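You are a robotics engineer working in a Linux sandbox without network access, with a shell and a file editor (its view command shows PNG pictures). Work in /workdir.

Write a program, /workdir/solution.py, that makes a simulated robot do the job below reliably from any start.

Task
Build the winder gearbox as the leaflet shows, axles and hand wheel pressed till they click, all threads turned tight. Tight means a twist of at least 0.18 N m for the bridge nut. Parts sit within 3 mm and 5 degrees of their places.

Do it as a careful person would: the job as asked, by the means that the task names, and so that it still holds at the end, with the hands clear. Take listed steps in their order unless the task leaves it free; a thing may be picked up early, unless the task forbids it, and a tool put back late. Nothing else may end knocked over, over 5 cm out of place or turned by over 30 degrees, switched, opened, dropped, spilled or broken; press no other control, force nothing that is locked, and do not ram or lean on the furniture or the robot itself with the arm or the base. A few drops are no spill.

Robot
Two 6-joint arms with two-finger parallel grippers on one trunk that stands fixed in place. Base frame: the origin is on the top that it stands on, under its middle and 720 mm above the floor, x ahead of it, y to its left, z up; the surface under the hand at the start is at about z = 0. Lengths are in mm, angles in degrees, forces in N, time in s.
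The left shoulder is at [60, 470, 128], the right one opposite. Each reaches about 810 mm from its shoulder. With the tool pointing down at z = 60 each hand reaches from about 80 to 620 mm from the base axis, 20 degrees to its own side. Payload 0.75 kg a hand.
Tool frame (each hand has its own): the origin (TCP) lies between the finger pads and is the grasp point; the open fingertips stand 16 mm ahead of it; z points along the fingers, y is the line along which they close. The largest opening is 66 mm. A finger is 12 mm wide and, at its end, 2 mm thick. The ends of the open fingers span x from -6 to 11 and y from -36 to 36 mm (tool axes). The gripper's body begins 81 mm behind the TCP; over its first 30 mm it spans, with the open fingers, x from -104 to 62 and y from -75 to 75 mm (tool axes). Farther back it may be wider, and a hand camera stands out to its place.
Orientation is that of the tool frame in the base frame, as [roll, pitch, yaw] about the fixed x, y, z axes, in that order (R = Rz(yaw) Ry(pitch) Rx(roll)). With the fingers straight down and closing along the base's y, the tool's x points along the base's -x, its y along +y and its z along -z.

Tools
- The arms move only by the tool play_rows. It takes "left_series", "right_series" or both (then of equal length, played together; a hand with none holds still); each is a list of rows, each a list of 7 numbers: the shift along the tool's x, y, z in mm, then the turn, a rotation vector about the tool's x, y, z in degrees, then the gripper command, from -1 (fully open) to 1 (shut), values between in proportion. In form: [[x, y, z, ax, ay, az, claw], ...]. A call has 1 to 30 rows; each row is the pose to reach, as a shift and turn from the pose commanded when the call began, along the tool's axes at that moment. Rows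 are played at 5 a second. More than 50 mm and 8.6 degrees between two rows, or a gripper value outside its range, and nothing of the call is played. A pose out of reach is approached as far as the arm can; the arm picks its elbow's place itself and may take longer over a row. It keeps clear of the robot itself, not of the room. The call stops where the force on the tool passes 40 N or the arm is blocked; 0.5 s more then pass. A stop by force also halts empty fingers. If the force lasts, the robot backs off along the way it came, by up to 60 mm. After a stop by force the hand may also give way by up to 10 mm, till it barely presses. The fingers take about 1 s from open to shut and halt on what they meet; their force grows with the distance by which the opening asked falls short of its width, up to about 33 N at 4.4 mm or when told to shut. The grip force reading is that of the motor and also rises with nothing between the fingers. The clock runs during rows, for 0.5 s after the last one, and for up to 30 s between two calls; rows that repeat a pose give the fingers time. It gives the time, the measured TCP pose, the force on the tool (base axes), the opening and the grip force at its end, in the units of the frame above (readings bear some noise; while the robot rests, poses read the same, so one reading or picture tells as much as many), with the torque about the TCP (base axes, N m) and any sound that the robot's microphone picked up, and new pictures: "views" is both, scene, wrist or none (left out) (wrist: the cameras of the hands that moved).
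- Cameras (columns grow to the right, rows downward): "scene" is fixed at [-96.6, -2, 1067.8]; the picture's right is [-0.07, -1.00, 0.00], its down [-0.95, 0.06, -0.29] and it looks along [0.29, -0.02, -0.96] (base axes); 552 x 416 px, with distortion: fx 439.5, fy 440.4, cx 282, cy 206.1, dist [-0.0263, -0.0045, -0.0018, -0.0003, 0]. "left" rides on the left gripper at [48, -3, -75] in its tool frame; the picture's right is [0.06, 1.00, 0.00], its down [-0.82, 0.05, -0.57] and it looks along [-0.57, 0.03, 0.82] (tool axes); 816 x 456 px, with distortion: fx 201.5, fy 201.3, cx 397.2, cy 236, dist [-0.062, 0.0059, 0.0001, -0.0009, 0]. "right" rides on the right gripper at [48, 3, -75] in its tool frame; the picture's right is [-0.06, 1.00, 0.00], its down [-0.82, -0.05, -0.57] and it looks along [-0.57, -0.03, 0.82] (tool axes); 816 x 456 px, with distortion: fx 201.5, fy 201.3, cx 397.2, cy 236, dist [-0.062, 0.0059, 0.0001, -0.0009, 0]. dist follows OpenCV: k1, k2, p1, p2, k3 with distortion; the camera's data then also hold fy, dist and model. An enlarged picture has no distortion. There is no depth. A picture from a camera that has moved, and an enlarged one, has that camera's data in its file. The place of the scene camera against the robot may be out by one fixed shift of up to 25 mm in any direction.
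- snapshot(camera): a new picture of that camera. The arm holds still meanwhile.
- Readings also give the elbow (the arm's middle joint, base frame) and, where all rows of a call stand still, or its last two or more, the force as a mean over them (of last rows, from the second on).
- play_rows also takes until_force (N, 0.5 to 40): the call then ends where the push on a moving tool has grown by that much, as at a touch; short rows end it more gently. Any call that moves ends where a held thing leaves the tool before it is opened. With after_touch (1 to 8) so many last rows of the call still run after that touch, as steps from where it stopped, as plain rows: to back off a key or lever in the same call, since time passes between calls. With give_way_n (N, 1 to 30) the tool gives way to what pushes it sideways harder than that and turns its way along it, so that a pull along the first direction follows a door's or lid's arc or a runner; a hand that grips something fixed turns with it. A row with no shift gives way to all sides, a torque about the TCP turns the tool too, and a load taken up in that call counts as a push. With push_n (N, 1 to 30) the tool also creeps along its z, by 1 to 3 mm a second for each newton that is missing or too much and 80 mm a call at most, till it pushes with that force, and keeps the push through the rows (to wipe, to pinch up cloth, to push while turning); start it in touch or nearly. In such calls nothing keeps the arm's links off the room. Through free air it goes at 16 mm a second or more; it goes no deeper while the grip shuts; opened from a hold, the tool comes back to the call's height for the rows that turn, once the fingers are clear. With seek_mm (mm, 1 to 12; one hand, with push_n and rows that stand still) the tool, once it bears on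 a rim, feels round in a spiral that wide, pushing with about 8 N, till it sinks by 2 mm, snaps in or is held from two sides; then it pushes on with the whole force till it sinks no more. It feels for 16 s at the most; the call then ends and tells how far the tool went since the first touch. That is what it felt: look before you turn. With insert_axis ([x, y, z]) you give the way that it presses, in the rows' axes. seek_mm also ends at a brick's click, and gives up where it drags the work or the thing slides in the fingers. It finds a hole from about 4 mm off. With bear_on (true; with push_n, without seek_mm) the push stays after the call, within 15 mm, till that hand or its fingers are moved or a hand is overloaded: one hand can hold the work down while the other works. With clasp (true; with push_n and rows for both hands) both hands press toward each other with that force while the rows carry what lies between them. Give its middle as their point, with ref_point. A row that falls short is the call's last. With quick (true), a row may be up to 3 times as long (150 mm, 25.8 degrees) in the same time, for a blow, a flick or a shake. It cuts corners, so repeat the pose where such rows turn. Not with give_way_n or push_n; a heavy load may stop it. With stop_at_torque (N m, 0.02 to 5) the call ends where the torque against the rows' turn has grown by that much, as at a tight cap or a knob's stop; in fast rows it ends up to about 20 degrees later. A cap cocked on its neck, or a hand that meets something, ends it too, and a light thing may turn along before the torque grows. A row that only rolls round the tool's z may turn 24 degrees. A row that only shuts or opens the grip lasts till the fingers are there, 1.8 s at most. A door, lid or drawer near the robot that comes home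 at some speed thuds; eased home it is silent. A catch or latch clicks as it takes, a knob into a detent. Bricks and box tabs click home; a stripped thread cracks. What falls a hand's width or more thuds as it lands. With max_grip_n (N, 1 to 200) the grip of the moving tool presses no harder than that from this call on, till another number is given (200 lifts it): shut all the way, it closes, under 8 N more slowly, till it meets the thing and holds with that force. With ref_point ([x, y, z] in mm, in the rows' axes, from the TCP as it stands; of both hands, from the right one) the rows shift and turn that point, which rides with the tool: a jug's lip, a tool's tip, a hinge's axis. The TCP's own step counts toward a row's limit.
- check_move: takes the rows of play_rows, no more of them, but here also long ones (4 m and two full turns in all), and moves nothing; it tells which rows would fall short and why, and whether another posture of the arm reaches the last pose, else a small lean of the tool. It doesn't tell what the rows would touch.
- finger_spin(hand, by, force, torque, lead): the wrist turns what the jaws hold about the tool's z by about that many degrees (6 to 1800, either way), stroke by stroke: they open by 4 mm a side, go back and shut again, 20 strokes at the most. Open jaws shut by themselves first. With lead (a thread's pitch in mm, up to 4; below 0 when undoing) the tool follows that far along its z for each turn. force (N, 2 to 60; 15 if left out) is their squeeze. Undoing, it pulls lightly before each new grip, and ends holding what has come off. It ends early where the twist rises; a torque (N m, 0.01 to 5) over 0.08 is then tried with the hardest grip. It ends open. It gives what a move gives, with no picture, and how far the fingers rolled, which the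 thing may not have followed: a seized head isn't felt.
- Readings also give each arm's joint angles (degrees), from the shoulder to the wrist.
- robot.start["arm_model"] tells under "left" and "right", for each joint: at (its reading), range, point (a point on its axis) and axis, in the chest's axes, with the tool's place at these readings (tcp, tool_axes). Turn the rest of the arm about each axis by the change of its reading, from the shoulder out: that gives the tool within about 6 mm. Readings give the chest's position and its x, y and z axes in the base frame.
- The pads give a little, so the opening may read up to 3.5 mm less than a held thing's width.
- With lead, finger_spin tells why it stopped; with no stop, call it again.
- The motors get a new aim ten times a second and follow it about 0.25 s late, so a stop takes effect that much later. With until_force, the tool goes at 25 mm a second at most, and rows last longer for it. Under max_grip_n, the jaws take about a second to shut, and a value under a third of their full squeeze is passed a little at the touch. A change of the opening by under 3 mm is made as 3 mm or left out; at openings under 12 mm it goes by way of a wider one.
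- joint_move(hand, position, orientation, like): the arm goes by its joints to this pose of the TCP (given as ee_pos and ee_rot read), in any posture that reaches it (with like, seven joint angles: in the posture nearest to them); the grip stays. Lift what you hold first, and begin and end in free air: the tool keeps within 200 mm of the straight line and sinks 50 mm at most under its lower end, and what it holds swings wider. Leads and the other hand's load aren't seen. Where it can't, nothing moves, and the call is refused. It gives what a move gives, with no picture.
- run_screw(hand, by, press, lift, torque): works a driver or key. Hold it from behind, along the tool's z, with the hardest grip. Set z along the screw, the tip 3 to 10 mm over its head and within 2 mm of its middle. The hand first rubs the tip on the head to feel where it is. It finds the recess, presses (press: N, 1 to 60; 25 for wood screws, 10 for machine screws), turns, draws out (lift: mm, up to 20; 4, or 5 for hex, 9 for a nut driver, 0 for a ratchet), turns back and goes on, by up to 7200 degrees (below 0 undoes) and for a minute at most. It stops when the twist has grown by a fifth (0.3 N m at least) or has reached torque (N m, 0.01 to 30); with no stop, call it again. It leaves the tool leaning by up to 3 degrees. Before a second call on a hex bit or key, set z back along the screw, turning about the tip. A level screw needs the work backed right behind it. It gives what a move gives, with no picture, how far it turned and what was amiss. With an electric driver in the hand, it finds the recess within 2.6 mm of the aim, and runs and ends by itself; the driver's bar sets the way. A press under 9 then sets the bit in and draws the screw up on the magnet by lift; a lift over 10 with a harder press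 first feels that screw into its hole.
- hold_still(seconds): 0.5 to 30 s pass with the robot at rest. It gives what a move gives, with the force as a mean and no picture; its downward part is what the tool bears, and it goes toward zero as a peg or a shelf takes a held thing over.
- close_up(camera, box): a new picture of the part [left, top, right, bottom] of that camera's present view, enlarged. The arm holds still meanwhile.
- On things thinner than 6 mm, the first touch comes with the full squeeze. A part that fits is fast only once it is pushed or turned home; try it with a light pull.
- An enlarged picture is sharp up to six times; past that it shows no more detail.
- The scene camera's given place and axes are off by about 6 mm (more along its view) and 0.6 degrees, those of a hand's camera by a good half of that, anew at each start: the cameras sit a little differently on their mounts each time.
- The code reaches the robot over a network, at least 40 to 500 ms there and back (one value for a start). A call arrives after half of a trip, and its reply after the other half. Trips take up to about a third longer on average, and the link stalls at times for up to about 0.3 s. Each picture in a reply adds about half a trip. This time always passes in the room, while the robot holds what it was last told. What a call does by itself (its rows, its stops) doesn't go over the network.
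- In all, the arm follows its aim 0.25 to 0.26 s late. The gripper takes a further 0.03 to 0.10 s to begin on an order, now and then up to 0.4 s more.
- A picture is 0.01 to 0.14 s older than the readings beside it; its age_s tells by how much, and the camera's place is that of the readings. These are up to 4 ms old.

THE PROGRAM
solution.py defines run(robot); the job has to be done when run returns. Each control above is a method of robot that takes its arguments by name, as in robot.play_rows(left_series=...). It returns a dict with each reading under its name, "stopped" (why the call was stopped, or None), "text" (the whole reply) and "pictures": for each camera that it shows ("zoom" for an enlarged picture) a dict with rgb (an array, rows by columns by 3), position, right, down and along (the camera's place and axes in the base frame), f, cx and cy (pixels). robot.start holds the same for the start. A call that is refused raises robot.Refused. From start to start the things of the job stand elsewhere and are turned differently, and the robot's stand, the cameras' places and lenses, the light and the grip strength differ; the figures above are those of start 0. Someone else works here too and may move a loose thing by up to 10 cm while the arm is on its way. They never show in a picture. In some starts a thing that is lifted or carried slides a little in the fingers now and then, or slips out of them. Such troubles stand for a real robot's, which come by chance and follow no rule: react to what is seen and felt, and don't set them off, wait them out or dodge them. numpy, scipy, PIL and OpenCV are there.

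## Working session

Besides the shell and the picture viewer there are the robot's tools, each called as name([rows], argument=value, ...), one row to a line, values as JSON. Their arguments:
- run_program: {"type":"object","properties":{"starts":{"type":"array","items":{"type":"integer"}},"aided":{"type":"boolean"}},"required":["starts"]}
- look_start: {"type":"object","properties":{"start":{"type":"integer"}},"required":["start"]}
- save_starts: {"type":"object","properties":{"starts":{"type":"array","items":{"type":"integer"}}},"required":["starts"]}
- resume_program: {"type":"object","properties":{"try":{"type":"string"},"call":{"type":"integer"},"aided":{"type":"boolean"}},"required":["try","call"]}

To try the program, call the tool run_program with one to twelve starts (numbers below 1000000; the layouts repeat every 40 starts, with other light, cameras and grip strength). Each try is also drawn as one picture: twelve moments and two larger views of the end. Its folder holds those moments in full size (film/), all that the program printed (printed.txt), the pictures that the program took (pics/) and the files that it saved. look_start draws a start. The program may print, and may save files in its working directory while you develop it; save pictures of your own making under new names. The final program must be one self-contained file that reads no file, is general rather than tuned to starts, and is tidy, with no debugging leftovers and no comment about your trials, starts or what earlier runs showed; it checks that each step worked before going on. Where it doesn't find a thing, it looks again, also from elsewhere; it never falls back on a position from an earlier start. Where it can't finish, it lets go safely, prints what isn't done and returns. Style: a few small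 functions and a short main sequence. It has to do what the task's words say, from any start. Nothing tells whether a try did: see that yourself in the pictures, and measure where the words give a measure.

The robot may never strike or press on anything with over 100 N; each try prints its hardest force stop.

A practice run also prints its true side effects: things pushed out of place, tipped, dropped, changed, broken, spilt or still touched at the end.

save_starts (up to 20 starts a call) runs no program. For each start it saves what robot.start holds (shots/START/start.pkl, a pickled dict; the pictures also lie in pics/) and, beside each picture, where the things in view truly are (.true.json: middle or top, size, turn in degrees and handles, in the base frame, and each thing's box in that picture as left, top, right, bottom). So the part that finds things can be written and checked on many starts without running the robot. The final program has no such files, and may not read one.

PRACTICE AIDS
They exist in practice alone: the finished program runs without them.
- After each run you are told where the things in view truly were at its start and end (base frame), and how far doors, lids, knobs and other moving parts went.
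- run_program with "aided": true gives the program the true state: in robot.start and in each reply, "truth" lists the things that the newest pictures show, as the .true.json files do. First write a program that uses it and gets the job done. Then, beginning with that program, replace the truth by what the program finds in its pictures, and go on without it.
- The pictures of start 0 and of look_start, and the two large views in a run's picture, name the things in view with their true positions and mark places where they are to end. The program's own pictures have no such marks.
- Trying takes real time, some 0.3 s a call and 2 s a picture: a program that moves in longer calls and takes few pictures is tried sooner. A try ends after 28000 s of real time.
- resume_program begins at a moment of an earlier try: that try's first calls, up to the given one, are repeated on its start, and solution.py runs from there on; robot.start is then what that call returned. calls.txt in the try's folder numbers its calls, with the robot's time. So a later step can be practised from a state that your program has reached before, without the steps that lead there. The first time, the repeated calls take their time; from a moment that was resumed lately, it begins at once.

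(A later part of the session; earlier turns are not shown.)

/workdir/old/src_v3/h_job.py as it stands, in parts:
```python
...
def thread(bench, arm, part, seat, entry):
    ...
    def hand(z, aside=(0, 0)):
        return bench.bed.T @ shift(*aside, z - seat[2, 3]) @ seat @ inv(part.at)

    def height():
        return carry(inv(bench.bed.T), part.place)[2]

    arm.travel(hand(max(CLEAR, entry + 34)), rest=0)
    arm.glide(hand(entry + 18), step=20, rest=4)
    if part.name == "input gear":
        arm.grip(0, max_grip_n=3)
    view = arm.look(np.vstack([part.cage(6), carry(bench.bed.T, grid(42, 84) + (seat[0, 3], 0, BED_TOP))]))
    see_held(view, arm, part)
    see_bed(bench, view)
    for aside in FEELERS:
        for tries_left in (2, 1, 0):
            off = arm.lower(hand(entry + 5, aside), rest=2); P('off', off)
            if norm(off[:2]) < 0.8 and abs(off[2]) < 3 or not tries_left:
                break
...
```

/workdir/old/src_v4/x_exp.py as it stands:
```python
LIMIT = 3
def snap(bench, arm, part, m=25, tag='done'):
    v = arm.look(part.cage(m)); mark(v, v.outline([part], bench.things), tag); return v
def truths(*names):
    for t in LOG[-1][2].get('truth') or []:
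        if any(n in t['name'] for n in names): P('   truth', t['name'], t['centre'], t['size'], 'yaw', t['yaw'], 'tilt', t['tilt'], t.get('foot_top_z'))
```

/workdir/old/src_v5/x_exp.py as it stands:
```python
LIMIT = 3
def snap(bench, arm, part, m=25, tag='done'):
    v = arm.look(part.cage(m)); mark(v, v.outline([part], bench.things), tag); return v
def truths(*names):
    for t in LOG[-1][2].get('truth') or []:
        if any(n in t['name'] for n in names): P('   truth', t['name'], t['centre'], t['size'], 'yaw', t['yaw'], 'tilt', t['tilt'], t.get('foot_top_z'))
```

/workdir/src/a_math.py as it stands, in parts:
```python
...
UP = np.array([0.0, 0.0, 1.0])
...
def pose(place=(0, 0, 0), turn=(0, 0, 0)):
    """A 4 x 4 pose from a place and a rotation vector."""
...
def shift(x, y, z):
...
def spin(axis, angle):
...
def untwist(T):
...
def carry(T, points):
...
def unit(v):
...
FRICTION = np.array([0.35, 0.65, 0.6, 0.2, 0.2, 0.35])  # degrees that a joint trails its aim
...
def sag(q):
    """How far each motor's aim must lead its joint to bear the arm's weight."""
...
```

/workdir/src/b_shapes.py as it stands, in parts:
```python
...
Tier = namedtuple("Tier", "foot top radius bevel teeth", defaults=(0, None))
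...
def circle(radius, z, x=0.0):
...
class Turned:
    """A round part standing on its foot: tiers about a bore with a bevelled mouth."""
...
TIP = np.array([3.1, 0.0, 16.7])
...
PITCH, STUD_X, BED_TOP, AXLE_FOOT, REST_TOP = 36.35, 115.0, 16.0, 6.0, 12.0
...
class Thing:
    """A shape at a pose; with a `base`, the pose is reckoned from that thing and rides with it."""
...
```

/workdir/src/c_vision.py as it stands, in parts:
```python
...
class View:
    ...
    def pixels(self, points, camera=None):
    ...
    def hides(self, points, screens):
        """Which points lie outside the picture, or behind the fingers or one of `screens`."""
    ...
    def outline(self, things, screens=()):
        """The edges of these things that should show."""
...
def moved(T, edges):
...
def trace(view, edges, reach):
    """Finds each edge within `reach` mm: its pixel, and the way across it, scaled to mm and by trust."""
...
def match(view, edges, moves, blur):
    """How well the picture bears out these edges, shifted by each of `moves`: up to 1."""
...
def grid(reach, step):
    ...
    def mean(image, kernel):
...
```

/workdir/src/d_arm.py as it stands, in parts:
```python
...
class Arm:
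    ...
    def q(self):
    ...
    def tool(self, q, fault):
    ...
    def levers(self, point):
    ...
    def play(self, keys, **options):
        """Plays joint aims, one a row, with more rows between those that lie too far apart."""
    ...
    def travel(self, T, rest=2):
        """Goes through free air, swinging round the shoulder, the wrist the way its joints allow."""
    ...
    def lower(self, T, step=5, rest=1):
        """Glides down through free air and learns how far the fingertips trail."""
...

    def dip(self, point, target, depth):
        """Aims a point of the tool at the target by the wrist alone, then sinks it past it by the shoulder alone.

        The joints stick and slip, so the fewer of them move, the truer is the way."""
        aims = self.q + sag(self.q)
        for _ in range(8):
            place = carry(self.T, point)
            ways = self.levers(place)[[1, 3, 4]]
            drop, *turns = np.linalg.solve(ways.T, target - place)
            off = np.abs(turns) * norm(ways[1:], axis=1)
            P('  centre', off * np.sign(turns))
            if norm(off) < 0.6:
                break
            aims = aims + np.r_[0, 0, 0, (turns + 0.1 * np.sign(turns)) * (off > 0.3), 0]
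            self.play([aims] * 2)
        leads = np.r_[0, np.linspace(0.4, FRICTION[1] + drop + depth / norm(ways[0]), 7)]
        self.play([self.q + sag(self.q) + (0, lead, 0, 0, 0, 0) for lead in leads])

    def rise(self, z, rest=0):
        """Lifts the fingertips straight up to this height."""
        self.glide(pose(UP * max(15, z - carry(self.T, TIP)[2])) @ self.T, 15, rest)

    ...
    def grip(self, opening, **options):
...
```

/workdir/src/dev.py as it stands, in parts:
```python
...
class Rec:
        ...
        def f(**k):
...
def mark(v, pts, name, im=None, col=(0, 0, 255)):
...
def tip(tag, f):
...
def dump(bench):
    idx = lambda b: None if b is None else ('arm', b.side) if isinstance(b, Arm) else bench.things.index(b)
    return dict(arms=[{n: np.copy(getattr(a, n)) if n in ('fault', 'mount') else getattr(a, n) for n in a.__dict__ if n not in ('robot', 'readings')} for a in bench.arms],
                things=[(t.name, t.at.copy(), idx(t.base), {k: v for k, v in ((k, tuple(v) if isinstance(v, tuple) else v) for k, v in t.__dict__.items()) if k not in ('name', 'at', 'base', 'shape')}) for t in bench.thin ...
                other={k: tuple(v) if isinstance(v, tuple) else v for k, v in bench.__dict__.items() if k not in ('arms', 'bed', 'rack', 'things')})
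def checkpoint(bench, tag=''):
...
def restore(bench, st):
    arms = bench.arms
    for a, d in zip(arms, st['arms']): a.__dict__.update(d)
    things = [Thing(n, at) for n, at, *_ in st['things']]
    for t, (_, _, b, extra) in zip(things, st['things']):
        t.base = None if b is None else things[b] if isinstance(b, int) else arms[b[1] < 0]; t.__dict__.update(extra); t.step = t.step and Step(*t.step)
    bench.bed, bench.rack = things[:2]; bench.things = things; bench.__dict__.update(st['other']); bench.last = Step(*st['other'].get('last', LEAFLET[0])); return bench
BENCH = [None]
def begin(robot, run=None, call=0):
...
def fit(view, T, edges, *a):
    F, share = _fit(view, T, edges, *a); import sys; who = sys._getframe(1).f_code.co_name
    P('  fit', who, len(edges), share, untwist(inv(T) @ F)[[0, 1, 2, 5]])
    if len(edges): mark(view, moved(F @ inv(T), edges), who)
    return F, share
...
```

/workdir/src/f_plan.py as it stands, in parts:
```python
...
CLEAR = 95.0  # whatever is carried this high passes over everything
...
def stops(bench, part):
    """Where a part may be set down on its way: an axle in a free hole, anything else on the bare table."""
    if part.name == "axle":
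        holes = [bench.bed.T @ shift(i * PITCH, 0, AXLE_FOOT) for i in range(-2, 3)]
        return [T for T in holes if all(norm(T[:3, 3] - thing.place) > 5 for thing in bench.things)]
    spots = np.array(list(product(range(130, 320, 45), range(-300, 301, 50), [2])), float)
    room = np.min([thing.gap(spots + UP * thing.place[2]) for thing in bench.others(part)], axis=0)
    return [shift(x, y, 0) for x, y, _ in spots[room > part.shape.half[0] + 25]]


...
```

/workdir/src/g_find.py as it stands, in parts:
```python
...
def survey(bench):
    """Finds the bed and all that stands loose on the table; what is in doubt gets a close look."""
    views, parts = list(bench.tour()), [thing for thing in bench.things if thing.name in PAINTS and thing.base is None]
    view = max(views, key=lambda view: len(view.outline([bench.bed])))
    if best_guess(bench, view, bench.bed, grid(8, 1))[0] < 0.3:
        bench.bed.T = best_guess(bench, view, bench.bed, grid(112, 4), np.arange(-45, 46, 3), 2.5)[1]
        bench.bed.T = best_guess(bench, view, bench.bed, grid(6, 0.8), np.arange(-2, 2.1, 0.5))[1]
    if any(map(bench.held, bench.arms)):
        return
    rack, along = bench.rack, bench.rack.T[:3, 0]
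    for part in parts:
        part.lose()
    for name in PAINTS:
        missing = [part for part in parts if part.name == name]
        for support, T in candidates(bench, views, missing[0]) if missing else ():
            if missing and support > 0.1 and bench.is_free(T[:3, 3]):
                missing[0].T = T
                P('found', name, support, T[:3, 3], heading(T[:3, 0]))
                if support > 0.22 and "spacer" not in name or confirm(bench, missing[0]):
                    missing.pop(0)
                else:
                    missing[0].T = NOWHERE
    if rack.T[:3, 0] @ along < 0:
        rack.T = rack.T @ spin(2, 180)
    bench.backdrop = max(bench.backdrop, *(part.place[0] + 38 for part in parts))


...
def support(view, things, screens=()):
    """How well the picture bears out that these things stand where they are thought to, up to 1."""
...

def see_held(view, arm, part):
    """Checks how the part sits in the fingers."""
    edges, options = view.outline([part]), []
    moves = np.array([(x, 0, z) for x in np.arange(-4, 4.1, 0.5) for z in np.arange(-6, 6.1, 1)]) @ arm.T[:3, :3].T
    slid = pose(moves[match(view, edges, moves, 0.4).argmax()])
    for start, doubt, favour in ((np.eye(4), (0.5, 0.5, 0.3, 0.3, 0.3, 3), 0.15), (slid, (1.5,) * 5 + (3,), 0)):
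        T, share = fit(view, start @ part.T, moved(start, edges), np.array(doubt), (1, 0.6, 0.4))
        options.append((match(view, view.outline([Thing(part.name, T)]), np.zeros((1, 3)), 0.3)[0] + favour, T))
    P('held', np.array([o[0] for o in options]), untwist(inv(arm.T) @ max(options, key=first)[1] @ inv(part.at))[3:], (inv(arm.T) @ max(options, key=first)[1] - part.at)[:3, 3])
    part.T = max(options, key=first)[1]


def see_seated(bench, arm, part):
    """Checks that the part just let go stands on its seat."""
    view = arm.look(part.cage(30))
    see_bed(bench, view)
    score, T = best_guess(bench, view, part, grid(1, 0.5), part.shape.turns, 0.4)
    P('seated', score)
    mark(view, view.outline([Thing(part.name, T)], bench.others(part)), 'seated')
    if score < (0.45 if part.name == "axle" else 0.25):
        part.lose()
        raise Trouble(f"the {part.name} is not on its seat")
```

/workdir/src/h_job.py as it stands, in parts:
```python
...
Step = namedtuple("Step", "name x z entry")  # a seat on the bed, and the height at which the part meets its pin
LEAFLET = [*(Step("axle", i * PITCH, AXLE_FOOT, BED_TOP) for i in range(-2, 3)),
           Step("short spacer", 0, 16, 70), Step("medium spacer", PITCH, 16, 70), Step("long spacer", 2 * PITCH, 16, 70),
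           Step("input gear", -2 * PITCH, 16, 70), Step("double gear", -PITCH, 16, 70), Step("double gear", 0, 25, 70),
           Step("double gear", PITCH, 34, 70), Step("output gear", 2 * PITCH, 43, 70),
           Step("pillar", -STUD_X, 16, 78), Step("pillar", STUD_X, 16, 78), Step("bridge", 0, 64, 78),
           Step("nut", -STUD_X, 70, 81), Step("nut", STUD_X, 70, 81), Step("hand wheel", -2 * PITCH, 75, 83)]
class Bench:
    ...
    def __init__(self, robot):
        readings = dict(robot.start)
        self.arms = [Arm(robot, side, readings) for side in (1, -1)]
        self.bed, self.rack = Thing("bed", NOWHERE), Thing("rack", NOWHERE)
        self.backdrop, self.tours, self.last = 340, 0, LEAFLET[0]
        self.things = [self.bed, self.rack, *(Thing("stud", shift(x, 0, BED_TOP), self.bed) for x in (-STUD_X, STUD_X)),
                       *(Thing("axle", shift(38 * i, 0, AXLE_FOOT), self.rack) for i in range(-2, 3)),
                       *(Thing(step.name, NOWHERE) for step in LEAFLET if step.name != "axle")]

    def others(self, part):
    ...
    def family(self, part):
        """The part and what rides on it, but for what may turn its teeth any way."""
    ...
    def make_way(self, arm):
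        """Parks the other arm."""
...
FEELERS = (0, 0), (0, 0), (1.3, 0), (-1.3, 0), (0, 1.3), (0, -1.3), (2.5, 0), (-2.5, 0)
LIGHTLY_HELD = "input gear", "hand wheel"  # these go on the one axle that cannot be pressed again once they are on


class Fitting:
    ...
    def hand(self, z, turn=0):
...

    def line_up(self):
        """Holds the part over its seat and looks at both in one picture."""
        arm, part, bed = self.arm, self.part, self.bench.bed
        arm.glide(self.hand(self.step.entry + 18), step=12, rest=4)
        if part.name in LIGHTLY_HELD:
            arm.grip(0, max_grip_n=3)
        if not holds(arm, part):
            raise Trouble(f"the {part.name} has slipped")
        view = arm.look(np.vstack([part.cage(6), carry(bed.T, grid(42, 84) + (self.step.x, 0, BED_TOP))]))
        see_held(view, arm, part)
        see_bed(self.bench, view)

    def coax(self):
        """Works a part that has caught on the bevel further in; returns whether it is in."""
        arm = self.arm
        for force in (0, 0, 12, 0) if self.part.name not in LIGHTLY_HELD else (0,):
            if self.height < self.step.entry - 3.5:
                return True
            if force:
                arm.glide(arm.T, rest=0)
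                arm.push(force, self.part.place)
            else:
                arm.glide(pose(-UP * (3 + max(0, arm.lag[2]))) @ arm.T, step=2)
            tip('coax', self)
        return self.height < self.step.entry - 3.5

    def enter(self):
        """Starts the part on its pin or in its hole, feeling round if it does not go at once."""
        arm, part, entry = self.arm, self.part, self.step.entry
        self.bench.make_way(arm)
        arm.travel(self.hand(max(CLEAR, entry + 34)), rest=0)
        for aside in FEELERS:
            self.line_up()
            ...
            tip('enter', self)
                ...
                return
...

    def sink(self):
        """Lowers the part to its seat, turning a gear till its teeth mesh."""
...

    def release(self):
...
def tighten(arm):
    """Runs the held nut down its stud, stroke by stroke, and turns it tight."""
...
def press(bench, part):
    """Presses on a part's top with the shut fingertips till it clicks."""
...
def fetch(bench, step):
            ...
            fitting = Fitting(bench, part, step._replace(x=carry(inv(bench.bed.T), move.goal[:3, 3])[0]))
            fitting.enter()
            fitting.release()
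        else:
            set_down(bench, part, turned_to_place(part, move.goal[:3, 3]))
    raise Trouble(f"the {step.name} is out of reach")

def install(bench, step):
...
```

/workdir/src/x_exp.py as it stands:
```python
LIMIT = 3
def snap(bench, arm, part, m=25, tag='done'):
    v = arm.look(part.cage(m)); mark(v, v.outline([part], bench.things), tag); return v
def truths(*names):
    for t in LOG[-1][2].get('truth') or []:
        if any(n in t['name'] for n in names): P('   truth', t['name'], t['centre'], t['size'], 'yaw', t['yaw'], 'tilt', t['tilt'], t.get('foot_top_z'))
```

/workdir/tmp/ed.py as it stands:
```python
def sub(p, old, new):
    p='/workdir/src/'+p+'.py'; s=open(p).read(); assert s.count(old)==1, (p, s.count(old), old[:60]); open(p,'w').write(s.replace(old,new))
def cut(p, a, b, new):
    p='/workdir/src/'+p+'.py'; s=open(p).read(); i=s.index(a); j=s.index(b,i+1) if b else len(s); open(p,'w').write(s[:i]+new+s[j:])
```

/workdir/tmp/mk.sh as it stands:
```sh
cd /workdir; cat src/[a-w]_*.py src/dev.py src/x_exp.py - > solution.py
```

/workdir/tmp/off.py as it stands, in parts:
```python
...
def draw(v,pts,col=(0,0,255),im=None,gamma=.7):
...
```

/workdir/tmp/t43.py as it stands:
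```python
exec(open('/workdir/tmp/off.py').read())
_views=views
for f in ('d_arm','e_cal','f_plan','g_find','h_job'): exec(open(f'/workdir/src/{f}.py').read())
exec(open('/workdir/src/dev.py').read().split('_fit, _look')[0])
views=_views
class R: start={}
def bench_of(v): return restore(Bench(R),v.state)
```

View /workdir/tmp/a.png

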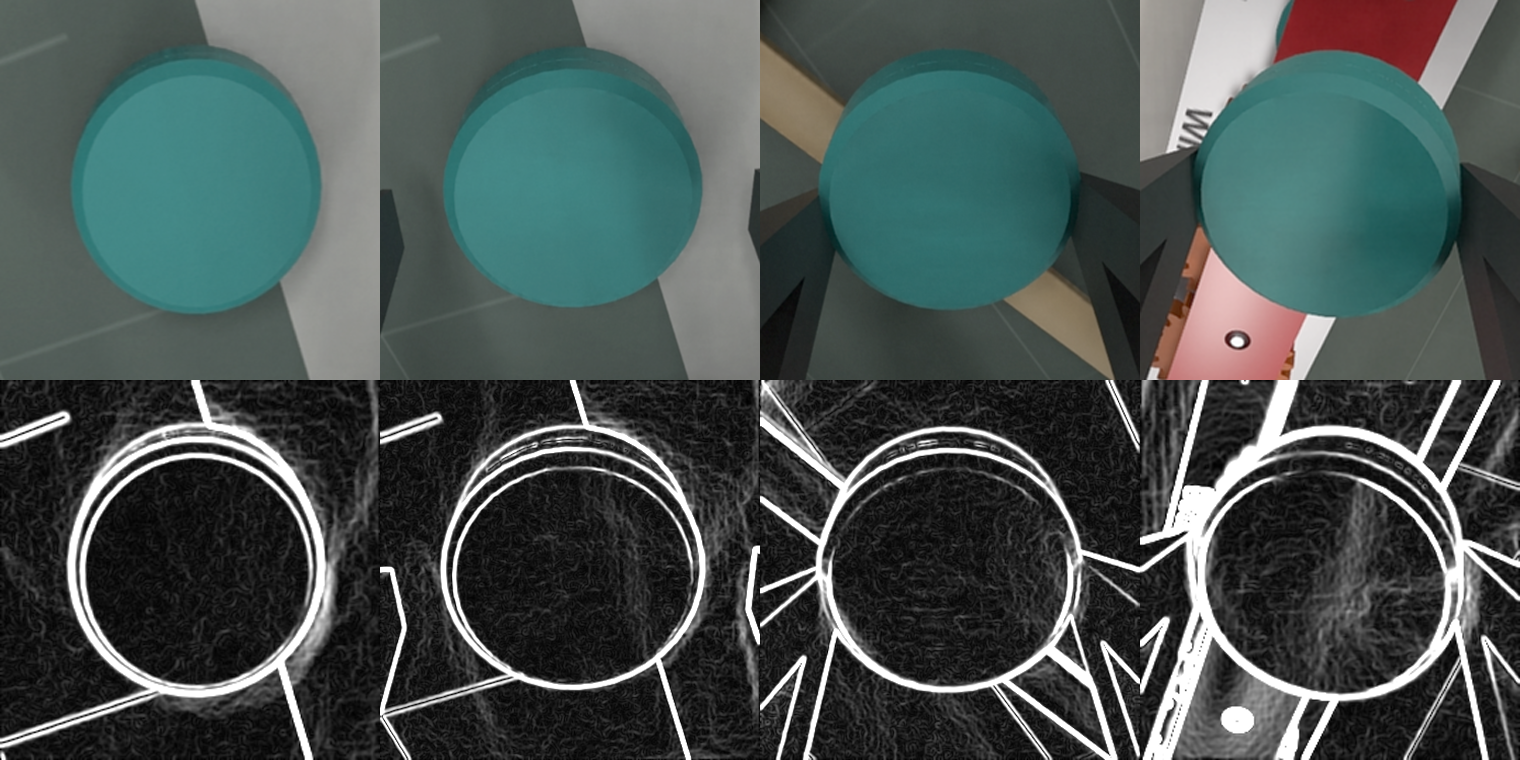

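```bash
cd /workdir && cat > tmp/t54.py <<'EOF'
exec(open('/workdir/tmp/t43.py').read())
D=[]
for v in views('040_start12'):
    if 750<v.n<817 and v.who!='tour' and v.n not in (785,799):
        b=bench_of(v); w=b.things[-1]
        T=(v.tool@w.at) if isinstance(w.base,Arm) else w.T
        if v.n==788: T=D[-1][1]; T=v.tool@inv(D[-1][0].tool)@T
        D.append([v,T.copy()]); v.slopes={}
def shape(p):
    R,br,bz,H,Rb=p
    s=Turned(Tier(0,H,R,br)); s.rims=np.vstack([circle(Rb,0),circle(R-br,H),circle(R,H-bz)]); s.edges=lambda eye: s.rims
    s.gap=lambda q:np.maximum.reduce([np.hypot(q[...,0],q[...,1])-R,-q[...,2],q[...,2]-H,(np.hypot(q[...,0],q[...,1])-(R-br))*bz/br/1.4+(q[...,2]-H)/1.4])
    return s
def circ(r,z,a): return np.c_[r*np.cos(a),r*np.sin(a),z+0*a,-np.sin(a),np.cos(a),0*a]
a=np.linspace(0,2*np.pi,90,endpoint=False)
def rims(p): return np.vstack([circ(p[4],0,a),circ(p[0]-p[1],p[3],a),circ(p[0],p[3]-p[2],a)])
x=np.r_[21.5,2,2,15,21.5,np.zeros(3*len(D))]
for reach in (1.2,1,0.8,0.6,0.5,0.4,0.4):
    obs=[]
    for i,(v,T) in enumerate(D):
        Ti=pose(x[5+3*i:8+3*i])@T; e=moved(Ti,rims(x[:5])); keep=~v.hides(e[:,:3],[Thing('w',Ti,shape=shape(x[:5]))])
        obs.append((keep,*trace(v,e[keep],reach)))
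    def mis(x):
        r=rims(x[:5]); o=[]
        for i,((v,T),(keep,uv,n)) in enumerate(zip(D,obs)):
            o.append(((v.pixels(carry(pose(x[5+3*i:8+3*i])@T,r[keep,:3]))-uv)*n).sum(1))
        return np.r_[np.concatenate(o),x[7::3]*0.15]
    x=least_squares(mis,x,loss='cauchy',f_scale=reach/3).x
    print(x[:5],np.median(abs(mis(x))).round(3))
ims=[]
for i,(v,T) in enumerate(D):
    print(v.n,v.who,T[:3,3],x[5+3*i:8+3*i])
EOF
python3 tmp/t54.py
```

```text
[21.43  1.7   2.64 15.39 21.27] 0.13
[21.95  1.76  3.37 13.35 22.58] 0.146
[22.02  1.79  3.78 13.78 22.48] 0.121
[21.95  1.8   3.94 14.4  22.29] 0.094
[21.84  1.79  3.95 15.11 22.06] 0.068
[21.73  1.77  3.93 15.71 21.86] 0.038
[21.67  1.75  3.93 16.05 21.74] 0.037
754 locate [ 175.47 -150.85    0.  ] [-0.68  1.42 -4.96]
756 locate [ 174.31 -150.97   -0.32] [-0.08  1.3  -2.84]
763 set_down [310.88  -1.01  14.21] [ 1.14  1.51 -3.54]
771 locate [310.   0.   0.] [ 0.53 -0.35  0.16]
773 locate [309.83  -1.54  -0.15] [0.64 0.58 1.78]
781 line_up [197.98 125.2  100.43] [ 0.25 -1.   -0.37]
788 line_up [197.78 124.46  99.43] [-0.38  0.26 -1.21]
803 see_seated [197.12 124.19  74.77] [-0.94  2.13  0.25]
805 press [196.95 124.42  74.66] [-0.7   1.75  0.03]
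816 press [197.01 125.39  74.69] [0.19 0.8  0.48]
```

```bash
cd /workdir && sed -i 's/^x=np.r_\[21.5,2,2,15,21.5,/x=np.r_[21.6,1.75,3.9,16,21.6,/; s/for reach in (1.2,1,0.8,0.6,0.5,0.4,0.4):/for reach in (2,1.5,1.2,1,0.8,0.6,0.5,0.4,0.4,0.4,0.4,.4):/; s/x\[7::3\]\*0.15\]/x[7::3]*np.array([0.02*(1+9*(v.side>0)) for v,_ in D])]/' tmp/t54.py && python3 tmp/t54.py | tail -13
```

```text
[21.83  1.27  3.43 13.87 21.4 ] 0.278
[  21.04    1.3     3.95   19.56 -758.46] 0.211Traceback (most recent call last):
  File "/workdir/tmp/t54.py", line 21, in <module>
    Ti=pose(x[5+3*i:8+3*i])@T; e=moved(Ti,rims(x[:5])); keep=~v.hides(e[:,:3],[Thing('w',Ti,shape=shape(x[:5]))])
                                                                                                  ~~~~~^^^^^^^
  File "/workdir/tmp/t54.py", line 11, in shape
    s=Turned(Tier(0,H,R,br)); s.rims=np.vstack([circle(Rb,0),circle(R-br,H),circle(R,H-bz)]); s.edges=lambda eye: s.rims
                                                ~~~~~~^^^^^^
  File "<string>", line 19, in circle
    raise ValueError(
        f"Number of samples, {num}, must be non-negative."
    )
ValueError: Number of samples, -2255, must be non-negative.
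```

```bash
cd /workdir && sed -i 's/for reach in (2,1.5,1.2,1,/for reach in (1.2,1,1,0.8,0.8,/; s/circ(p\[4\],0,a)/circ(p[0],0,a)/; s/R,br,bz,H,Rb=p/R,br,bz,H,_=p; Rb=R/' tmp/t54.py && python3 tmp/t54.py | tail -13
```

```text
[ 2.13e+01  1.83e+00  3.20e+00  1.56e+01 -2.60e+13] 0.024
[ 2.13e+01  1.85e+00  3.17e+00  1.55e+01 -2.00e+13] 0.023
[2.13e+01 1.86e+00 3.14e+00 1.55e+01 6.65e+11] 0.025
754 locate [ 175.47 -150.85    0.  ] [-0.96  0.5  -2.06]
756 locate [ 174.31 -150.97   -0.32] [-0.36  0.36 -0.87]
763 set_down [310.88  -1.01  14.21] [ 0.49  0.58 -0.67]
771 locate [310.   0.   0.] [0.06 0.75 5.39]
773 locate [309.83  -1.54  -0.15] [0.25 1.72 5.37]
781 line_up [197.98 125.2  100.43] [ 0.3  -0.08  1.59]
788 line_up [197.78 124.46  99.43] [-0.65  1.08 -0.08]
803 see_seated [197.12 124.19  74.77] [-0.62  0.79 -0.93]
805 press [196.95 124.42  74.66] [-0.4   0.69 -0.01]
816 press [197.01 125.39  74.69] [-0.74  2.52  7.09]
```

```bash
cd /workdir && python3 - <<'EOF'
s=open('tmp/t54.py').read()
i=s.index('x=np.r_[21.6'); 
s=s[:i]+'''x=np.r_[21.3,1.85,3.15,15.5,0,np.zeros(3*len(D))]
for outer in range(3):
  for i,(v,T) in enumerate(D):
    e=moved(T,rims(x[:5])); e=e[~v.hides(e[:,:3],[Thing('w',T,shape=shape(x[:5]))])]
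    ray=unit(v.T[:3,3]-T[:3,3]); mv=np.array([m+ray*z for m in grid(3,.3) for z in np.arange(-8,8.1,.7)])
    sc=match(v,e,mv,0.25); x[5+3*i:8+3*i]=mv[sc.argmax()]; D[i]=D[i][:2]+[sc.max()]; D[i]=D[i][:2]
    if outer==2: print(v.n,'%.2f'%sc.max(),mv[sc.argmax()])
  for reach in (0.5,0.4,0.4,0.3):
    obs=[]
    for i,(v,T) in enumerate(D):
        Ti=pose(x[5+3*i:8+3*i])@T; e=moved(Ti,rims(x[:5])); keep=~v.hides(e[:,:3],[Thing('w',Ti,shape=shape(x[:5]))])
        obs.append((keep,*trace(v,e[keep],reach)))
    def mis(x):
        r=rims(x[:5]); o=[]
        for i,((v,T),(keep,uv,n)) in enumerate(zip(D,obs)):
            o.append(((v.pixels(carry(pose(x[5+3*i:8+3*i])@T,r[keep,:3]))-uv)*n).sum(1))
        return np.r_[np.concatenate(o),x[7::3]*0.02,x[4]]
    x=least_squares(mis,x,loss='cauchy',f_scale=reach/3).x
  print(x[:4],np.median(abs(mis(x))).round(3))
for i,(v,T) in enumerate(D):
    print(v.n,v.who,T[:3,3],x[5+3*i:8+3*i])
'''
open('tmp/t54.py','w').write(s)
EOF
python3 tmp/t54.py
```

```text
[21.26  1.95  2.79 15.41] 0.025
[21.47  2.01  2.67 15.38] 0.025
754 0.90 [-0.78  1.01 -5.01]
756 0.90 [-0.3   0.91 -2.2 ]
763 0.81 [ 0.66  0.87 -1.56]
771 0.85 [ 0.26 -2.33 -2.33]
773 0.68 [ 0.95 -1.6  -0.28]
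781 0.61 [ 1.3  -0.44  1.62]
788 0.59 [ 0.31 -0.46  4.77]
803 0.74 [-1.09  3.22  2.35]
805 0.57 [-0.8   2.88  2.37]
816 0.82 [ 0.61 -2.4  -3.59]
[21.43  2.02  2.57 15.31] 0.024
754 locate [ 175.47 -150.85    0.  ] [-0.86  0.93 -4.19]
756 locate [ 174.31 -150.97   -0.32] [-0.26  0.72 -1.84]
763 set_down [310.88  -1.01  14.21] [ 0.66  0.84 -1.37]
771 locate [310.   0.   0.] [-0.37 -1.84  1.15]
773 locate [309.83  -1.54  -0.15] [ 0.86 -1.5   0.25]
781 line_up [197.98 125.2  100.43] [ 1.37 -0.57  1.41]
788 line_up [197.78 124.46  99.43] [ 0.5  -0.42  5.48]
803 see_seated [197.12 124.19  74.77] [-1.06  3.35  2.47]
805 press [196.95 124.42  74.66] [-1.03  3.04  1.72]
816 press [197.01 125.39  74.69] [ 0.43 -1.97 -2.25]
```

```bash
cd /workdir && python3 - <<'EOF'
s=open('tmp/t54.py').read()
defs=s[s.index('def shape(p)'):s.index('x=np.r_[21.3')]
open('tmp/t55.py','w').write('''exec(open('/workdir/tmp/t43.py').read())
'''+defs+'''
D=[]
for v in views('040_start12'):
    if v.n>=816 and v.who=='press':
        b=bench_of(v); w=b.things[-1]
        if v.hides(carry(w.T,w.shape.patch),[]).mean()>0.4: continue
        fam=[t for t in b.family(b.bed) if t is not w]
        for k in range(2):
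            b.bed.T,sh=fit(v,b.bed.T,v.outline(fam,b.things),np.array([3,3,3,.5,.5,.5]),(1.5,1,.6,.4))
        D.append([v,w.T]); v.slopes={}; print(v.n,'%.2f'%sh,carry(inv(w.T),v.T[:3,3]).round())
for x in ([21.3,1.85,3.15,15.5,0,0,0],[21.6,1.75,3.9,16,0,0,0],[22,2,3,16,0,0,0],[21,2,2,14,0,0,0]):
  x=np.array(x,float)
  def R(x):
    r=rims(x[:5]); r[:90,2]=x[4]; r[:,:2]+=x[5:7]; return r
  for reach in (1.2,1,.8,0.6,0.5,0.4,0.4,0.3,.3):
    obs=[]
    for v,T in D:
        e=moved(T,R(x)); keep=~v.hides(e[:,:3],[Thing('w',T@shift(*x[5:7],0),shape=shape(x[:5]))])
        obs.append((keep,*trace(v,e[keep],reach)))
    def mis(x):
        r=R(x)
        return np.concatenate([((v.pixels(carry(T,r[keep,:3]))-uv)*n).sum(1) for (v,T),(keep,uv,n) in zip(D,obs)])
    x=least_squares(mis,x,loss='cauchy',f_scale=reach/3).x
  print(x,np.median(abs(mis(x))).round(3),np.mean([np.mean(norm(n,axis=1)>0) for _,_,n in obs]))
  if x[0]<22: best=x; ims=[]
for v,T in D[:12:2]:
    im=draw(v,moved(T,R(best))[::3]); uv=v.pixels(carry(T,[(0,0,8)]))[0]; r=int(30*v.f[0]/carry(inv(v.T),T[:3,3])[2])
    ims.append(cv2.resize(cv2.getRectSubPix(im,(2*r,2*r),tuple(map(float,uv))),(440,440),interpolation=cv2.INTER_CUBIC))
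cv2.imwrite('tmp/a.png',np.hstack(ims[:3]))
''')
EOF
python3 tmp/t55.py
```

```text
816 0.87 [-35.  35. 138.]
830 0.90 [ -8.  12. 125.]
926 0.85 [-38.  37. 145.]
947 0.86 [-35.  35. 139.]
962 0.89 [-10.  11. 126.]
1059 0.85 [-34.  37. 144.]
1076 0.87 [-34.  36. 139.]
1116 0.87 [-34.  37. 145.]
1139 0.86 [-32.  35. 141.]
1154 0.89 [ -8.  14. 125.]
[20.96  1.97  2.   15.33  0.49  0.11 -0.02] 0.067 0.8667257372745898
[20.97  1.33  4.69 17.96  0.49  0.12 -0.02] 0.047 0.6703925174897243
[21.04  0.03  6.15 13.1   0.6   0.15 -0.08] 0.006 0.5268730069169175
[20.96  1.97  2.   15.33  0.49  0.11 -0.02] 0.067 0.8667257372745898
```

```bash
cd /workdir && cat > tmp/t56.py <<'EOF'
exec(open('/workdir/tmp/t43.py').read())
ims=[]
for v in views('040_start12'):
    if 750<v.n<817 and v.who!='tour':
        b=bench_of(v); w=b.things[-1]; held=isinstance(w.base,Arm)
        T=(v.tool@w.at) if held else w.T
        if v.n in (785,788,799): T=v.tool@first_at
        if v.n==781: first_at=w.at
        w=Thing(w.name,T); e=v.outline([w]); ray=unit(v.T[:3,3]-T[:3,3]-UP*13); o=[]
        for blur in (0.25,):
            zs=np.arange(-8,8.1,1); sc=np.array([match(v,e,grid(3,.25)+ray*z,blur) for z in zs]); 
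            i,j=np.unravel_index(sc.argmax(),sc.shape); mv=grid(3,.25)[j]+ray*zs[i]
            F,sh=fit(v,pose(mv)@T,moved(pose(mv),e),np.array([3,3,3,1.5,1.5,1]),(.6,.4,.4))
            print(v.n,v.who,(sc.max(1)*100).round().astype(int),'%.2f'%sh,'%.2f'%support(v,[Thing(w.name,F)]),untwist(inv(T)@F)[:5],(inv(v.tool)@F)[:3,3] if held else '')
        if v.n in (771,781,785,805):
            im=draw(v,v.outline([Thing(w.name,F)])[::2]); uv=v.pixels(carry(T,[(0,0,8)]))[0]; r=int(30*v.f[0]/carry(inv(v.T),T[:3,3])[2])
            ims.append(cv2.resize(cv2.getRectSubPix(im,(2*r,2*r),tuple(map(float,uv))),(380,380),interpolation=cv2.INTER_CUBIC))
cv2.imwrite('tmp/a.png',np.hstack(ims))
EOF
python3 tmp/t56.py
```

```text
754 locate [66 68 69 71 75 83 87 89 89 86 86 87 86 86 85 83 80] 0.92 0.91 [-1.12 -0.03 -0.48  0.33 -0.25] 
756 locate [54 57 60 62 66 69 74 82 88 89 87 83 76 67 61 58 60] 0.81 0.92 [-0.55 -0.25  0.9   0.55 -0.44] 
763 set_down [48 51 54 56 60 64 69 78 81 81 77 71 58 48 48 48 47] 0.69 0.84 [ 0.24  0.26  0.2   0.49 -0.57] [ 6.07 -0.17 24.33]
771 locate [63 64 67 69 71 73 75 77 81 85 86 84 84 83 81 78 74] 0.62 0.90 [ 0.34 -1.48  0.22  0.04 -0.7 ] 
773 locate [38 40 41 44 47 50 52 55 56 58 60 64 67 65 58 59 57] 0.45 0.72 [ 0.21 -0.31  3.43  0.32 -0.51] 
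781 line_up [42 44 44 45 48 49 49 52 52 55 56 55 56 56 55 50 47] 0.43 0.73 [-0.6  -0.06  2.65  0.47 -0.8 ] [ 2.59 -0.47 21.12]
785 enter [32 35 36 37 38 39 39 39 39 40 40 39 43 46 50 52 52] 0.51 0.58 [-0.    0.54  7.19 -0.29 -0.05] [ 2.61  0.38 16.57]
788 line_up [33 37 40 40 42 42 42 41 40 39 41 40 41 45 48 52 53] 0.42 0.62 [-0.72  0.02  6.32 -0.16 -0.31] [ 2.74 -0.5  17.45]
799 enter [29 30 32 37 36 35 35 33 32 32 32 33 36 38 40 37 38] 0.23 0.45 [ 0.69  0.55  5.32 -0.14 -0.21] [ 2.13  0.88 18.44]
803 see_seated [35 37 38 39 43 47 50 56 59 61 63 61 66 70 73 74 75] 0.47 0.74 [-3.61  3.43  7.69 -0.1  -0.11] 
805 press [38 39 39 39 40 44 49 52 52 49 49 53 54 55 55 58 60] 0.43 0.72 [-3.45  3.32  8.47 -0.13 -0.13] 
816 press [59 61 65 68 70 73 78 83 83 82 80 80 79 75 71 65 61] 0.84 0.83 [ 0.67 -0.82  0.19 -0.01 -0.03] 
```

View /workdir/tmp/a.png

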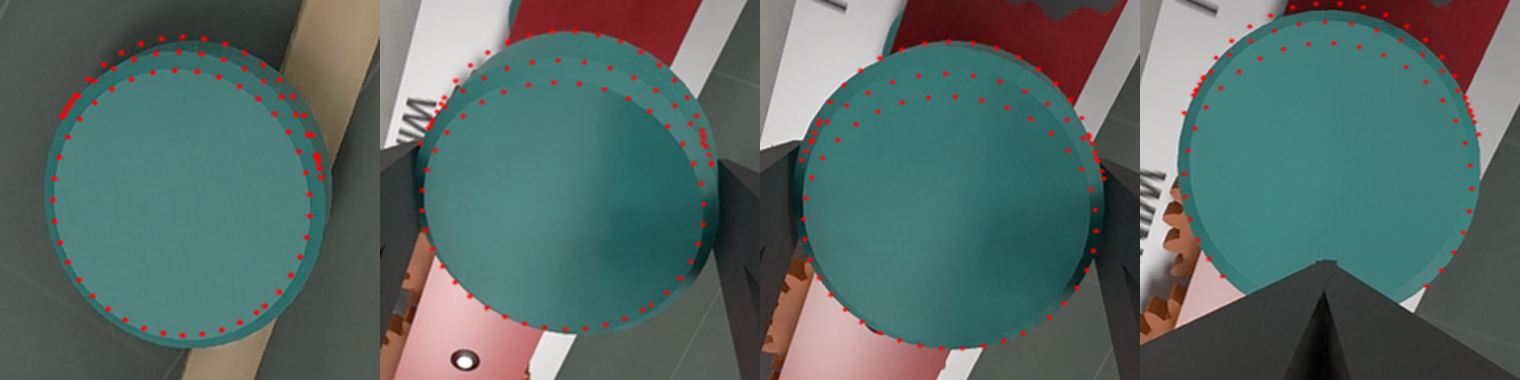

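```bash
cd /workdir && python3 - <<'EOF'
exec(open('tmp/ed.py').read())
cut('d_arm','    def dip(self','    def rise(','''    def centre(self, point, target, within):
        """Aims a point of the tool at the target by the wrist alone; returns the shoulder's turn that is left to reach it.

        The joints stick and slip, so the fewer of them move, the truer is the way."""
        aims = self.q + sag(self.q)
        for _ in range(int(5 / within)):
            place = carry(self.T, point)
            ways = self.levers(place)[[1, 3, 4]]
            drop, *turns = np.linalg.solve(ways.T, target - place)
            off = np.abs(turns) * norm(ways[1:], axis=1)
            P('  centre', off * np.sign(turns))
            if norm(off) < within:
                break
            aims = aims + np.r_[0, 0, 0, (turns + 0.1 * np.sign(turns)) * (off > within / 2), 0]
            self.play([aims] * 2)
        return drop

    def dip(self, point, target, depth):
        """Sinks a point of the tool past the target by the shoulder alone."""
        drop = self.centre(point, target, 0.6) + depth / norm(self.levers(target)[1])
        leads = np.r_[0, np.linspace(0.4, FRICTION[1] + drop, 7)]
        self.play([self.q + sag(self.q) + (0, lead, 0, 0, 0, 0) for lead in leads])

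''')
cut('g_find','def see_held(','def see_seated(','''def see_held(view, arm, part):
    """Checks how the part sits in the fingers, between which it may have slid or tipped."""
    def fitted(T, doubt):
        guess = Thing(part.name, T)
        guess.T = fit(view, T, view.outline([guess]), np.array(doubt), (1, 0.6, 0.4))[0]
        return support(view, [guess]), guess.T

    score, T = fitted(part.T, (0.5, 0.5, 0.5, 0.3, 0.3, 3))
    if score < 0.75:
        moves = np.array(list(product(np.arange(-6, 6.1, 0.5), [0], range(-8, 9)))) @ arm.T[:3, :3].T
        pivot, options = arm.T @ pose(TIP), []
        for tilt in range(-16, 17, 2):
            tipped = Thing(part.name, pivot @ spin(1, tilt) @ inv(pivot) @ part.T)
            scores = match(view, view.outline([tipped]), moves, 0.4)
            options.append((scores.max() - abs(tilt) / 200, pose(moves[scores.argmax()]) @ tipped.T))
        score, T = max((score + 0.12, T), fitted(max(options, key=first)[1], (1.5,) * 5 + (3,)), key=first)
    P('held', score, untwist(inv(arm.T) @ T @ inv(part.at))[3:], (inv(arm.T) @ T - part.at)[:3, 3])
    part.T = T


''')
sub('g_find','''    bench.backdrop = max(''','''    bench.rests += [Thing("rest", part.T @ shift(0, 0, -REST_TOP)) for part in parts if part.name == "bridge"]
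    bench.backdrop = max(''')
sub('f_plan','for thing in bench.others(part)], axis=0)\n    return [shift','for thing in bench.others(part) + bench.rests], axis=0)\n    return [shift')
sub('h_job','self.backdrop, self.tours, self.last = 340, 0, LEAFLET[0]','self.backdrop, self.rests, self.tours, self.last = 340, [], 0, LEAFLET[0]')
sub('h_job','''LIGHTLY_HELD = "input gear", "hand wheel"  # these go on the one axle that cannot be pressed again once they are on
''','')
sub('h_job','''        if part.name in LIGHTLY_HELD:
            arm.grip(0, max_grip_n=3)''','''        if part.name == "input gear":
            arm.grip(0, max_grip_n=3)''')
sub('h_job','if self.part.name not in LIGHTLY_HELD else (0,)','if self.part.name != "input gear" else (0,)')
sub('h_job','''            if part.name in LIGHTLY_HELD:
                see_held''','''            if part.name == "input gear":
                see_held''')
sub('h_job','''        self.bench.make_way(arm)
        arm.travel(self.hand(max(CLEAR, entry + 34)), rest=0)
        for aside''','''        for aside''')
sub('h_job','''    def sink(self):''','''    def drop(self):
        """Lets the part fall the last bit onto its pin, which a push aside would spring out of the bed."""
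        arm, point = self.arm, self.part.at[:3, 3]
        self.line_up()
        for above in (8, 3):
            arm.lower(self.hand(self.step.entry + above), rest=2)
            tip('above', self)
        arm.centre(point, carry(self.hand(self.height) @ shift(*ASIDE, 0), self.part.at[:3, 3]), 0.4)
        tip('drop', self)
        arm.grip(arm.width + 5)

    def sink(self):''')
sub('h_job','''        fitting.enter()
        if part.name == "nut":
            tighten(arm)
        elif part.name not in LIGHTLY_HELD:
            fitting.sink()''','''        fitting.come_over()
        if part.name == "hand wheel":
            fitting.drop()
        else:
            fitting.enter()
        if part.name == "nut":
            tighten(arm)
        elif part.name not in ("input gear", "hand wheel"):
            fitting.sink()''')
sub('h_job','''            fitting.enter()
            fitting.release()''','''            fitting.come_over()
            fitting.enter()
            fitting.release()''')
sub('h_job','''    def line_up(self):''','''    def come_over(self):
        self.bench.make_way(self.arm)
        self.arm.travel(self.hand(max(CLEAR, self.step.entry + 34)), rest=0)

    def line_up(self):''')
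sub('x_exp','LIMIT = 3','LIMIT = 3; ASIDE = (0, 0)')
sub('dev',"other={k: tuple(v) if isinstance(v, tuple) else v for","other={k: tuple(v) if isinstance(v, tuple) else [t.at for t in v] if k == 'rests' else v for")
sub('dev',"bench.last = Step(","bench.rests = [Thing('rest', T) for T in bench.rests]; bench.last = Step(")
EOF
cat > tmp/t57.py <<'EOF'
exec(open('/workdir/tmp/t43.py').read())
class FA(Arm):
    T=None
def P(*a): print('   ',*[np.round(x,2) if not isinstance(x,str) else x for x in a],end='')
for run in sys.argv[1:]:
  for v in views(run):
    if v.who not in ('line_up','set_down','enter'): continue
    b=bench_of(v); part=[t for t in b.things if isinstance(t.base,Arm)][0]
    arm=part.base; arm.__class__=FA; arm.T=v.tool; t0=time.time()
    print(v.n,part.name,end=''); see_held(v,arm,part); print(' %.1fs'%(time.time()-t0))
EOF
python3 tmp/t57.py 040_start12 039_start12 | head -40
sh tmp/mk.sh <<'EOF'
@guarded
def run(robot):
    global LIMIT; LIMIT = 0
    rb, arms, bench = begin(robot, '040_start12', 750)
    bench.rests = [Thing('rest', pose((315.5, 32.3, 0), (0, 0, -75)))]
    install(bench, LEAFLET[-1]); snap(bench, arms[0], bench.things[-1]); press(bench, bench.things[-1]); snap(bench, arms[0], bench.things[-1]); P('DONE')
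EOF
```

```text
619 bridge    held 0.89 [-0.   -0.09  0.01] [-0.39  0.   -0.1 ] 0.0s
639 nut    held 0.81 [-0.    0.01  0.25] [-0.25  0.01 -0.29] 0.1s
701 nut    held 0.87 [ 0.01 -0.02 -1.08] [-0.01  0.01 -0.17] 0.1s
763 hand wheel    held 0.84 [ 0.03 -0.06 -0.  ] [-0.21 -0.09 -0.12] 0.0s
781 hand wheel    held 0.78 [-0.07  0.02 -0.  ] [-0.16 -0.74 -0.16] 0.2s
785 hand wheel    held 0.83 [  0.02 -12.71  -0.31] [-0.55  0.38 -6.12] 0.2s
788 hand wheel    held 0.82 [ -0.52 -11.56   0.06] [ 0.84  0.55 -1.6 ] 0.2s
799 hand wheel    held 0.55 [ 0.01 -0.02 -0.02] [ 0.2  0.1 -0. ] 0.2s
80 axle    held 0.64 [-0.09 -0.17 -0.  ] [0.32 0.04 0.31] 0.2s
108 axle    held 0.65 [ 0.21  7.74 -0.02] [ 4.55 -0.14  3.45] 0.2s
145 axle    held 0.61 [-0.09 -0.01  0.  ] [-0.36  0.08 -0.11] 0.2s
171 axle    held 0.66 [-0.14 -0.07 -0.  ] [-0.1   0.1   0.07] 0.2s
197 axle    held 0.63 [0.05 0.05 0.  ] [-0.29  0.04 -0.14] 0.2s
236 short spacer    held 0.67 [ 0.   -0.02  0.  ] [-0.41  0.07 -0.34] 0.2s
260 medium spacer    held 0.84 [ 0.01  0.05 -0.  ] [-0.65  0.07 -0.59] 0.2s
292 long spacer    held 0.76 [ 0.03 -0.08 -0.01] [0.27 0.06 0.01] 0.2s
324 input gear    held 0.61 [-0.03  0.06 -0.14] [-0.19 -0.05 -0.12] 0.4s
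332 input gear    held 0.66 [-0.21 -0.02 -0.22] [-0.04 -0.01 -0.01] 0.4s
347 double gear    held 0.61 [ 0.02 -0.05 -0.09] [-0.18 -0.13 -0.26] 0.2s
374 double gear    held 0.59 [ 0.05 -0.08  0.1 ] [ 0.05 -0.04 -0.17] 0.2s
413 double gear    held 0.6 [ 0.02 -0.03 -0.04] [ 0.02 -0.1  -0.02] 0.3s
439 double gear    held 0.6 [ 0.01 -0.02 -0.12] [-0.27 -0.13 -0.29] 0.3s
472 output gear    held 0.62 [ 0.22 -0.9   0.37] [-1.49 -0.23 -0.57] 0.3s
507 pillar    held 0.82 [-0.05  0.15 -0.  ] [-0.55  0.03 -0.39] 0.0s
527 pillar    held 0.81 [ 0.09  0.14 -0.01] [ 0.06 -0.02 -0.14] 0.0s
576 pillar    held 0.81 [ 0.5   0.19 -0.02] [-3.95 -0.36  6.93] 0.2s
597 bridge    held 0.64 [-0.1  -0.5   0.13] [-0.63 -0.04 -1.52] 0.4s
602 bridge    held 0.76 [-0.    0.16  0.12] [0.19 0.   0.26] 0.4s
607 bridge    held 0.77 [-0.    0.25 -0.12] [-0.08  0.    0.1 ] 0.4s
611 bridge    held 0.8 [0.   0.26 0.  ] [-0.08  0.05  0.12] 0.4s
615 bridge    held 0.77 [-0.    0.23  0.01] [-0.04 -0.09  0.1 ] 0.4s
621 bridge    held 0.77 [0.   0.22 0.09] [-0.03  0.06  0.12] 0.3s
626 bridge    held 0.76 [0.   0.15 0.07] [-0.05  0.04  0.08] 0.3s
635 bridge    held 0.77 [-0.    0.23 -0.11] [-0.05  0.03  0.03] 0.4s
```

```bash
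cd /workdir && python3 - <<'EOF'
exec(open('tmp/ed.py').read())
cut('g_find','def see_held(','def see_seated(','''def see_held(view, arm, part):
    """Checks how the part sits in the fingers, between which it may have slid or tipped."""
    def fitted(T, doubt, favour):
        T = fit(view, T, view.outline([Thing(part.name, T)]), np.array(doubt), (1, 0.6, 0.4))[0]
        return support(view, [Thing(part.name, T)]) + favour, T

    moves = np.array(list(product(np.arange(-6, 6.1, 0.5), [0], range(-9, 10)))) @ arm.T[:3, :3].T
    pivot, options = arm.T @ pose(TIP), [fitted(part.T, (0.5, 0.5, 0.5, 0.3, 0.3, 3), 0.1)]
    for tilt in range(-15, 16, 3) if options[0][0] < 0.85 else ():
        tipped = pivot @ spin(1, tilt) @ inv(pivot) @ part.T
        scores = match(view, view.outline([Thing(part.name, tipped)]), moves, 0.4)
        options.append(fitted(pose(moves[scores.argmax()]) @ tipped, (1.5,) * 5 + (3,), -abs(tilt) / 70))
    score, T = max(options, key=first)
    P('held', options[0][0], score, untwist(inv(arm.T) @ T @ inv(part.at))[3:], (inv(arm.T) @ T - part.at)[:3, 3])
    part.T = T


''')
sub('dev',"    if len(edges): mark(view, moved(F @ inv(T), edges), who)","    if len(edges) and who != 'fitted': mark(view, moved(F @ inv(T), edges), who)")
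sub('dev',"    P('  fit', who,","    if who != 'fitted': P('  fit', who,")
sub('g_find',"""    part.T = T


def see_seated""","""    part.T = T
    mark(view, view.outline([part]), 'held')


def see_seated""")
EOF
sed -i 's/^class FA/def mark(*a): pass\nclass FA/' tmp/t57.py
python3 tmp/t57.py 040_start12 039_start12 039_start8 039_start1 039_start30 | awk '{print}' | python3 -c "
import sys,re
L=sys.stdin.read().split('\n'); print(len(L))
for l in L:
    m=re.findall(r'\[(.*?)\]',l)
    if m and max(abs(float(x)) for g in m for x in g.split())>1.2: print(l)
"
sh tmp/mk.sh <<'EOF'
@guarded
def run(robot):
    global LIMIT; LIMIT = 0
    rb, arms, bench = begin(robot, '040_start12', 750)
    bench.rests = [Thing('rest', pose((315.5, 32.3, 0), (0, 0, -75)))]
    install(bench, LEAFLET[-1]); snap(bench, arms[0], bench.things[-1]); press(bench, bench.things[-1]); snap(bench, arms[0], bench.things[-1]); P('DONE')
EOF
```

```text
76
781 hand wheel    held 0.76 0.77 [-1.34 -0.33 -0.2 ] [ 0.52 -0.33 -3.01] 0.4s
785 hand wheel    held 0.48 0.66 [  0.02 -12.71  -0.31] [-0.55  0.38 -6.12] 0.4s
788 hand wheel    held 0.64 0.66 [-0.09 -9.54 -0.28] [ 1.15  0.53 -1.49] 0.4s
799 hand wheel    held 0.53 0.63 [  0.52 -15.34  -1.41] [ 0.8   0.24 -4.68] 0.4s
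472 output gear    held 0.33 0.62 [ 0.22 -0.9   0.37] [-1.49 -0.23 -0.57] 0.5s
576 pillar    held 0.72 0.81 [ 0.5   0.42 -0.01] [-4.26 -0.37  7.76] 0.4s
597 bridge    held 0.57 0.64 [-0.1  -0.5   0.13] [-0.63 -0.04 -1.52] 0.7s
237 axle    held 0.37 0.49 [ 0.39  2.67 -0.12] [ 7.21 -0.23  5.73] 0.4s
282 axle    held 0.48 0.51 [ 0.01 15.01 -0.  ] [  6.39  -0.1  -13.47] 0.3s
291 axle    held 0.49 0.5 [ 0.2  15.05 -0.09] [  6.54  -0.23 -13.44] 0.3s
389 axle    held 0.56 0.56 [-0.82 12.02  0.36] [  3.15   0.57 -13.25] 0.3s
98 axle    held 0.54 0.67 [-0.23 -0.77 -0.03] [ 0.17  0.09 -2.28] 0.4s
150 axle    held 0.55 0.59 [-0.05 -0.5   0.02] [-1.37 -0.04 -0.93] 0.4s
235 axle    held 0.43 0.5 [-0.19  0.4   0.05] [ 4.98  0.01 -0.14] 0.4s
198 axle    held 0.4 0.49 [ 0.03 -0.39 -0.02] [-3.05  0.25  2.9 ] 0.3s
```

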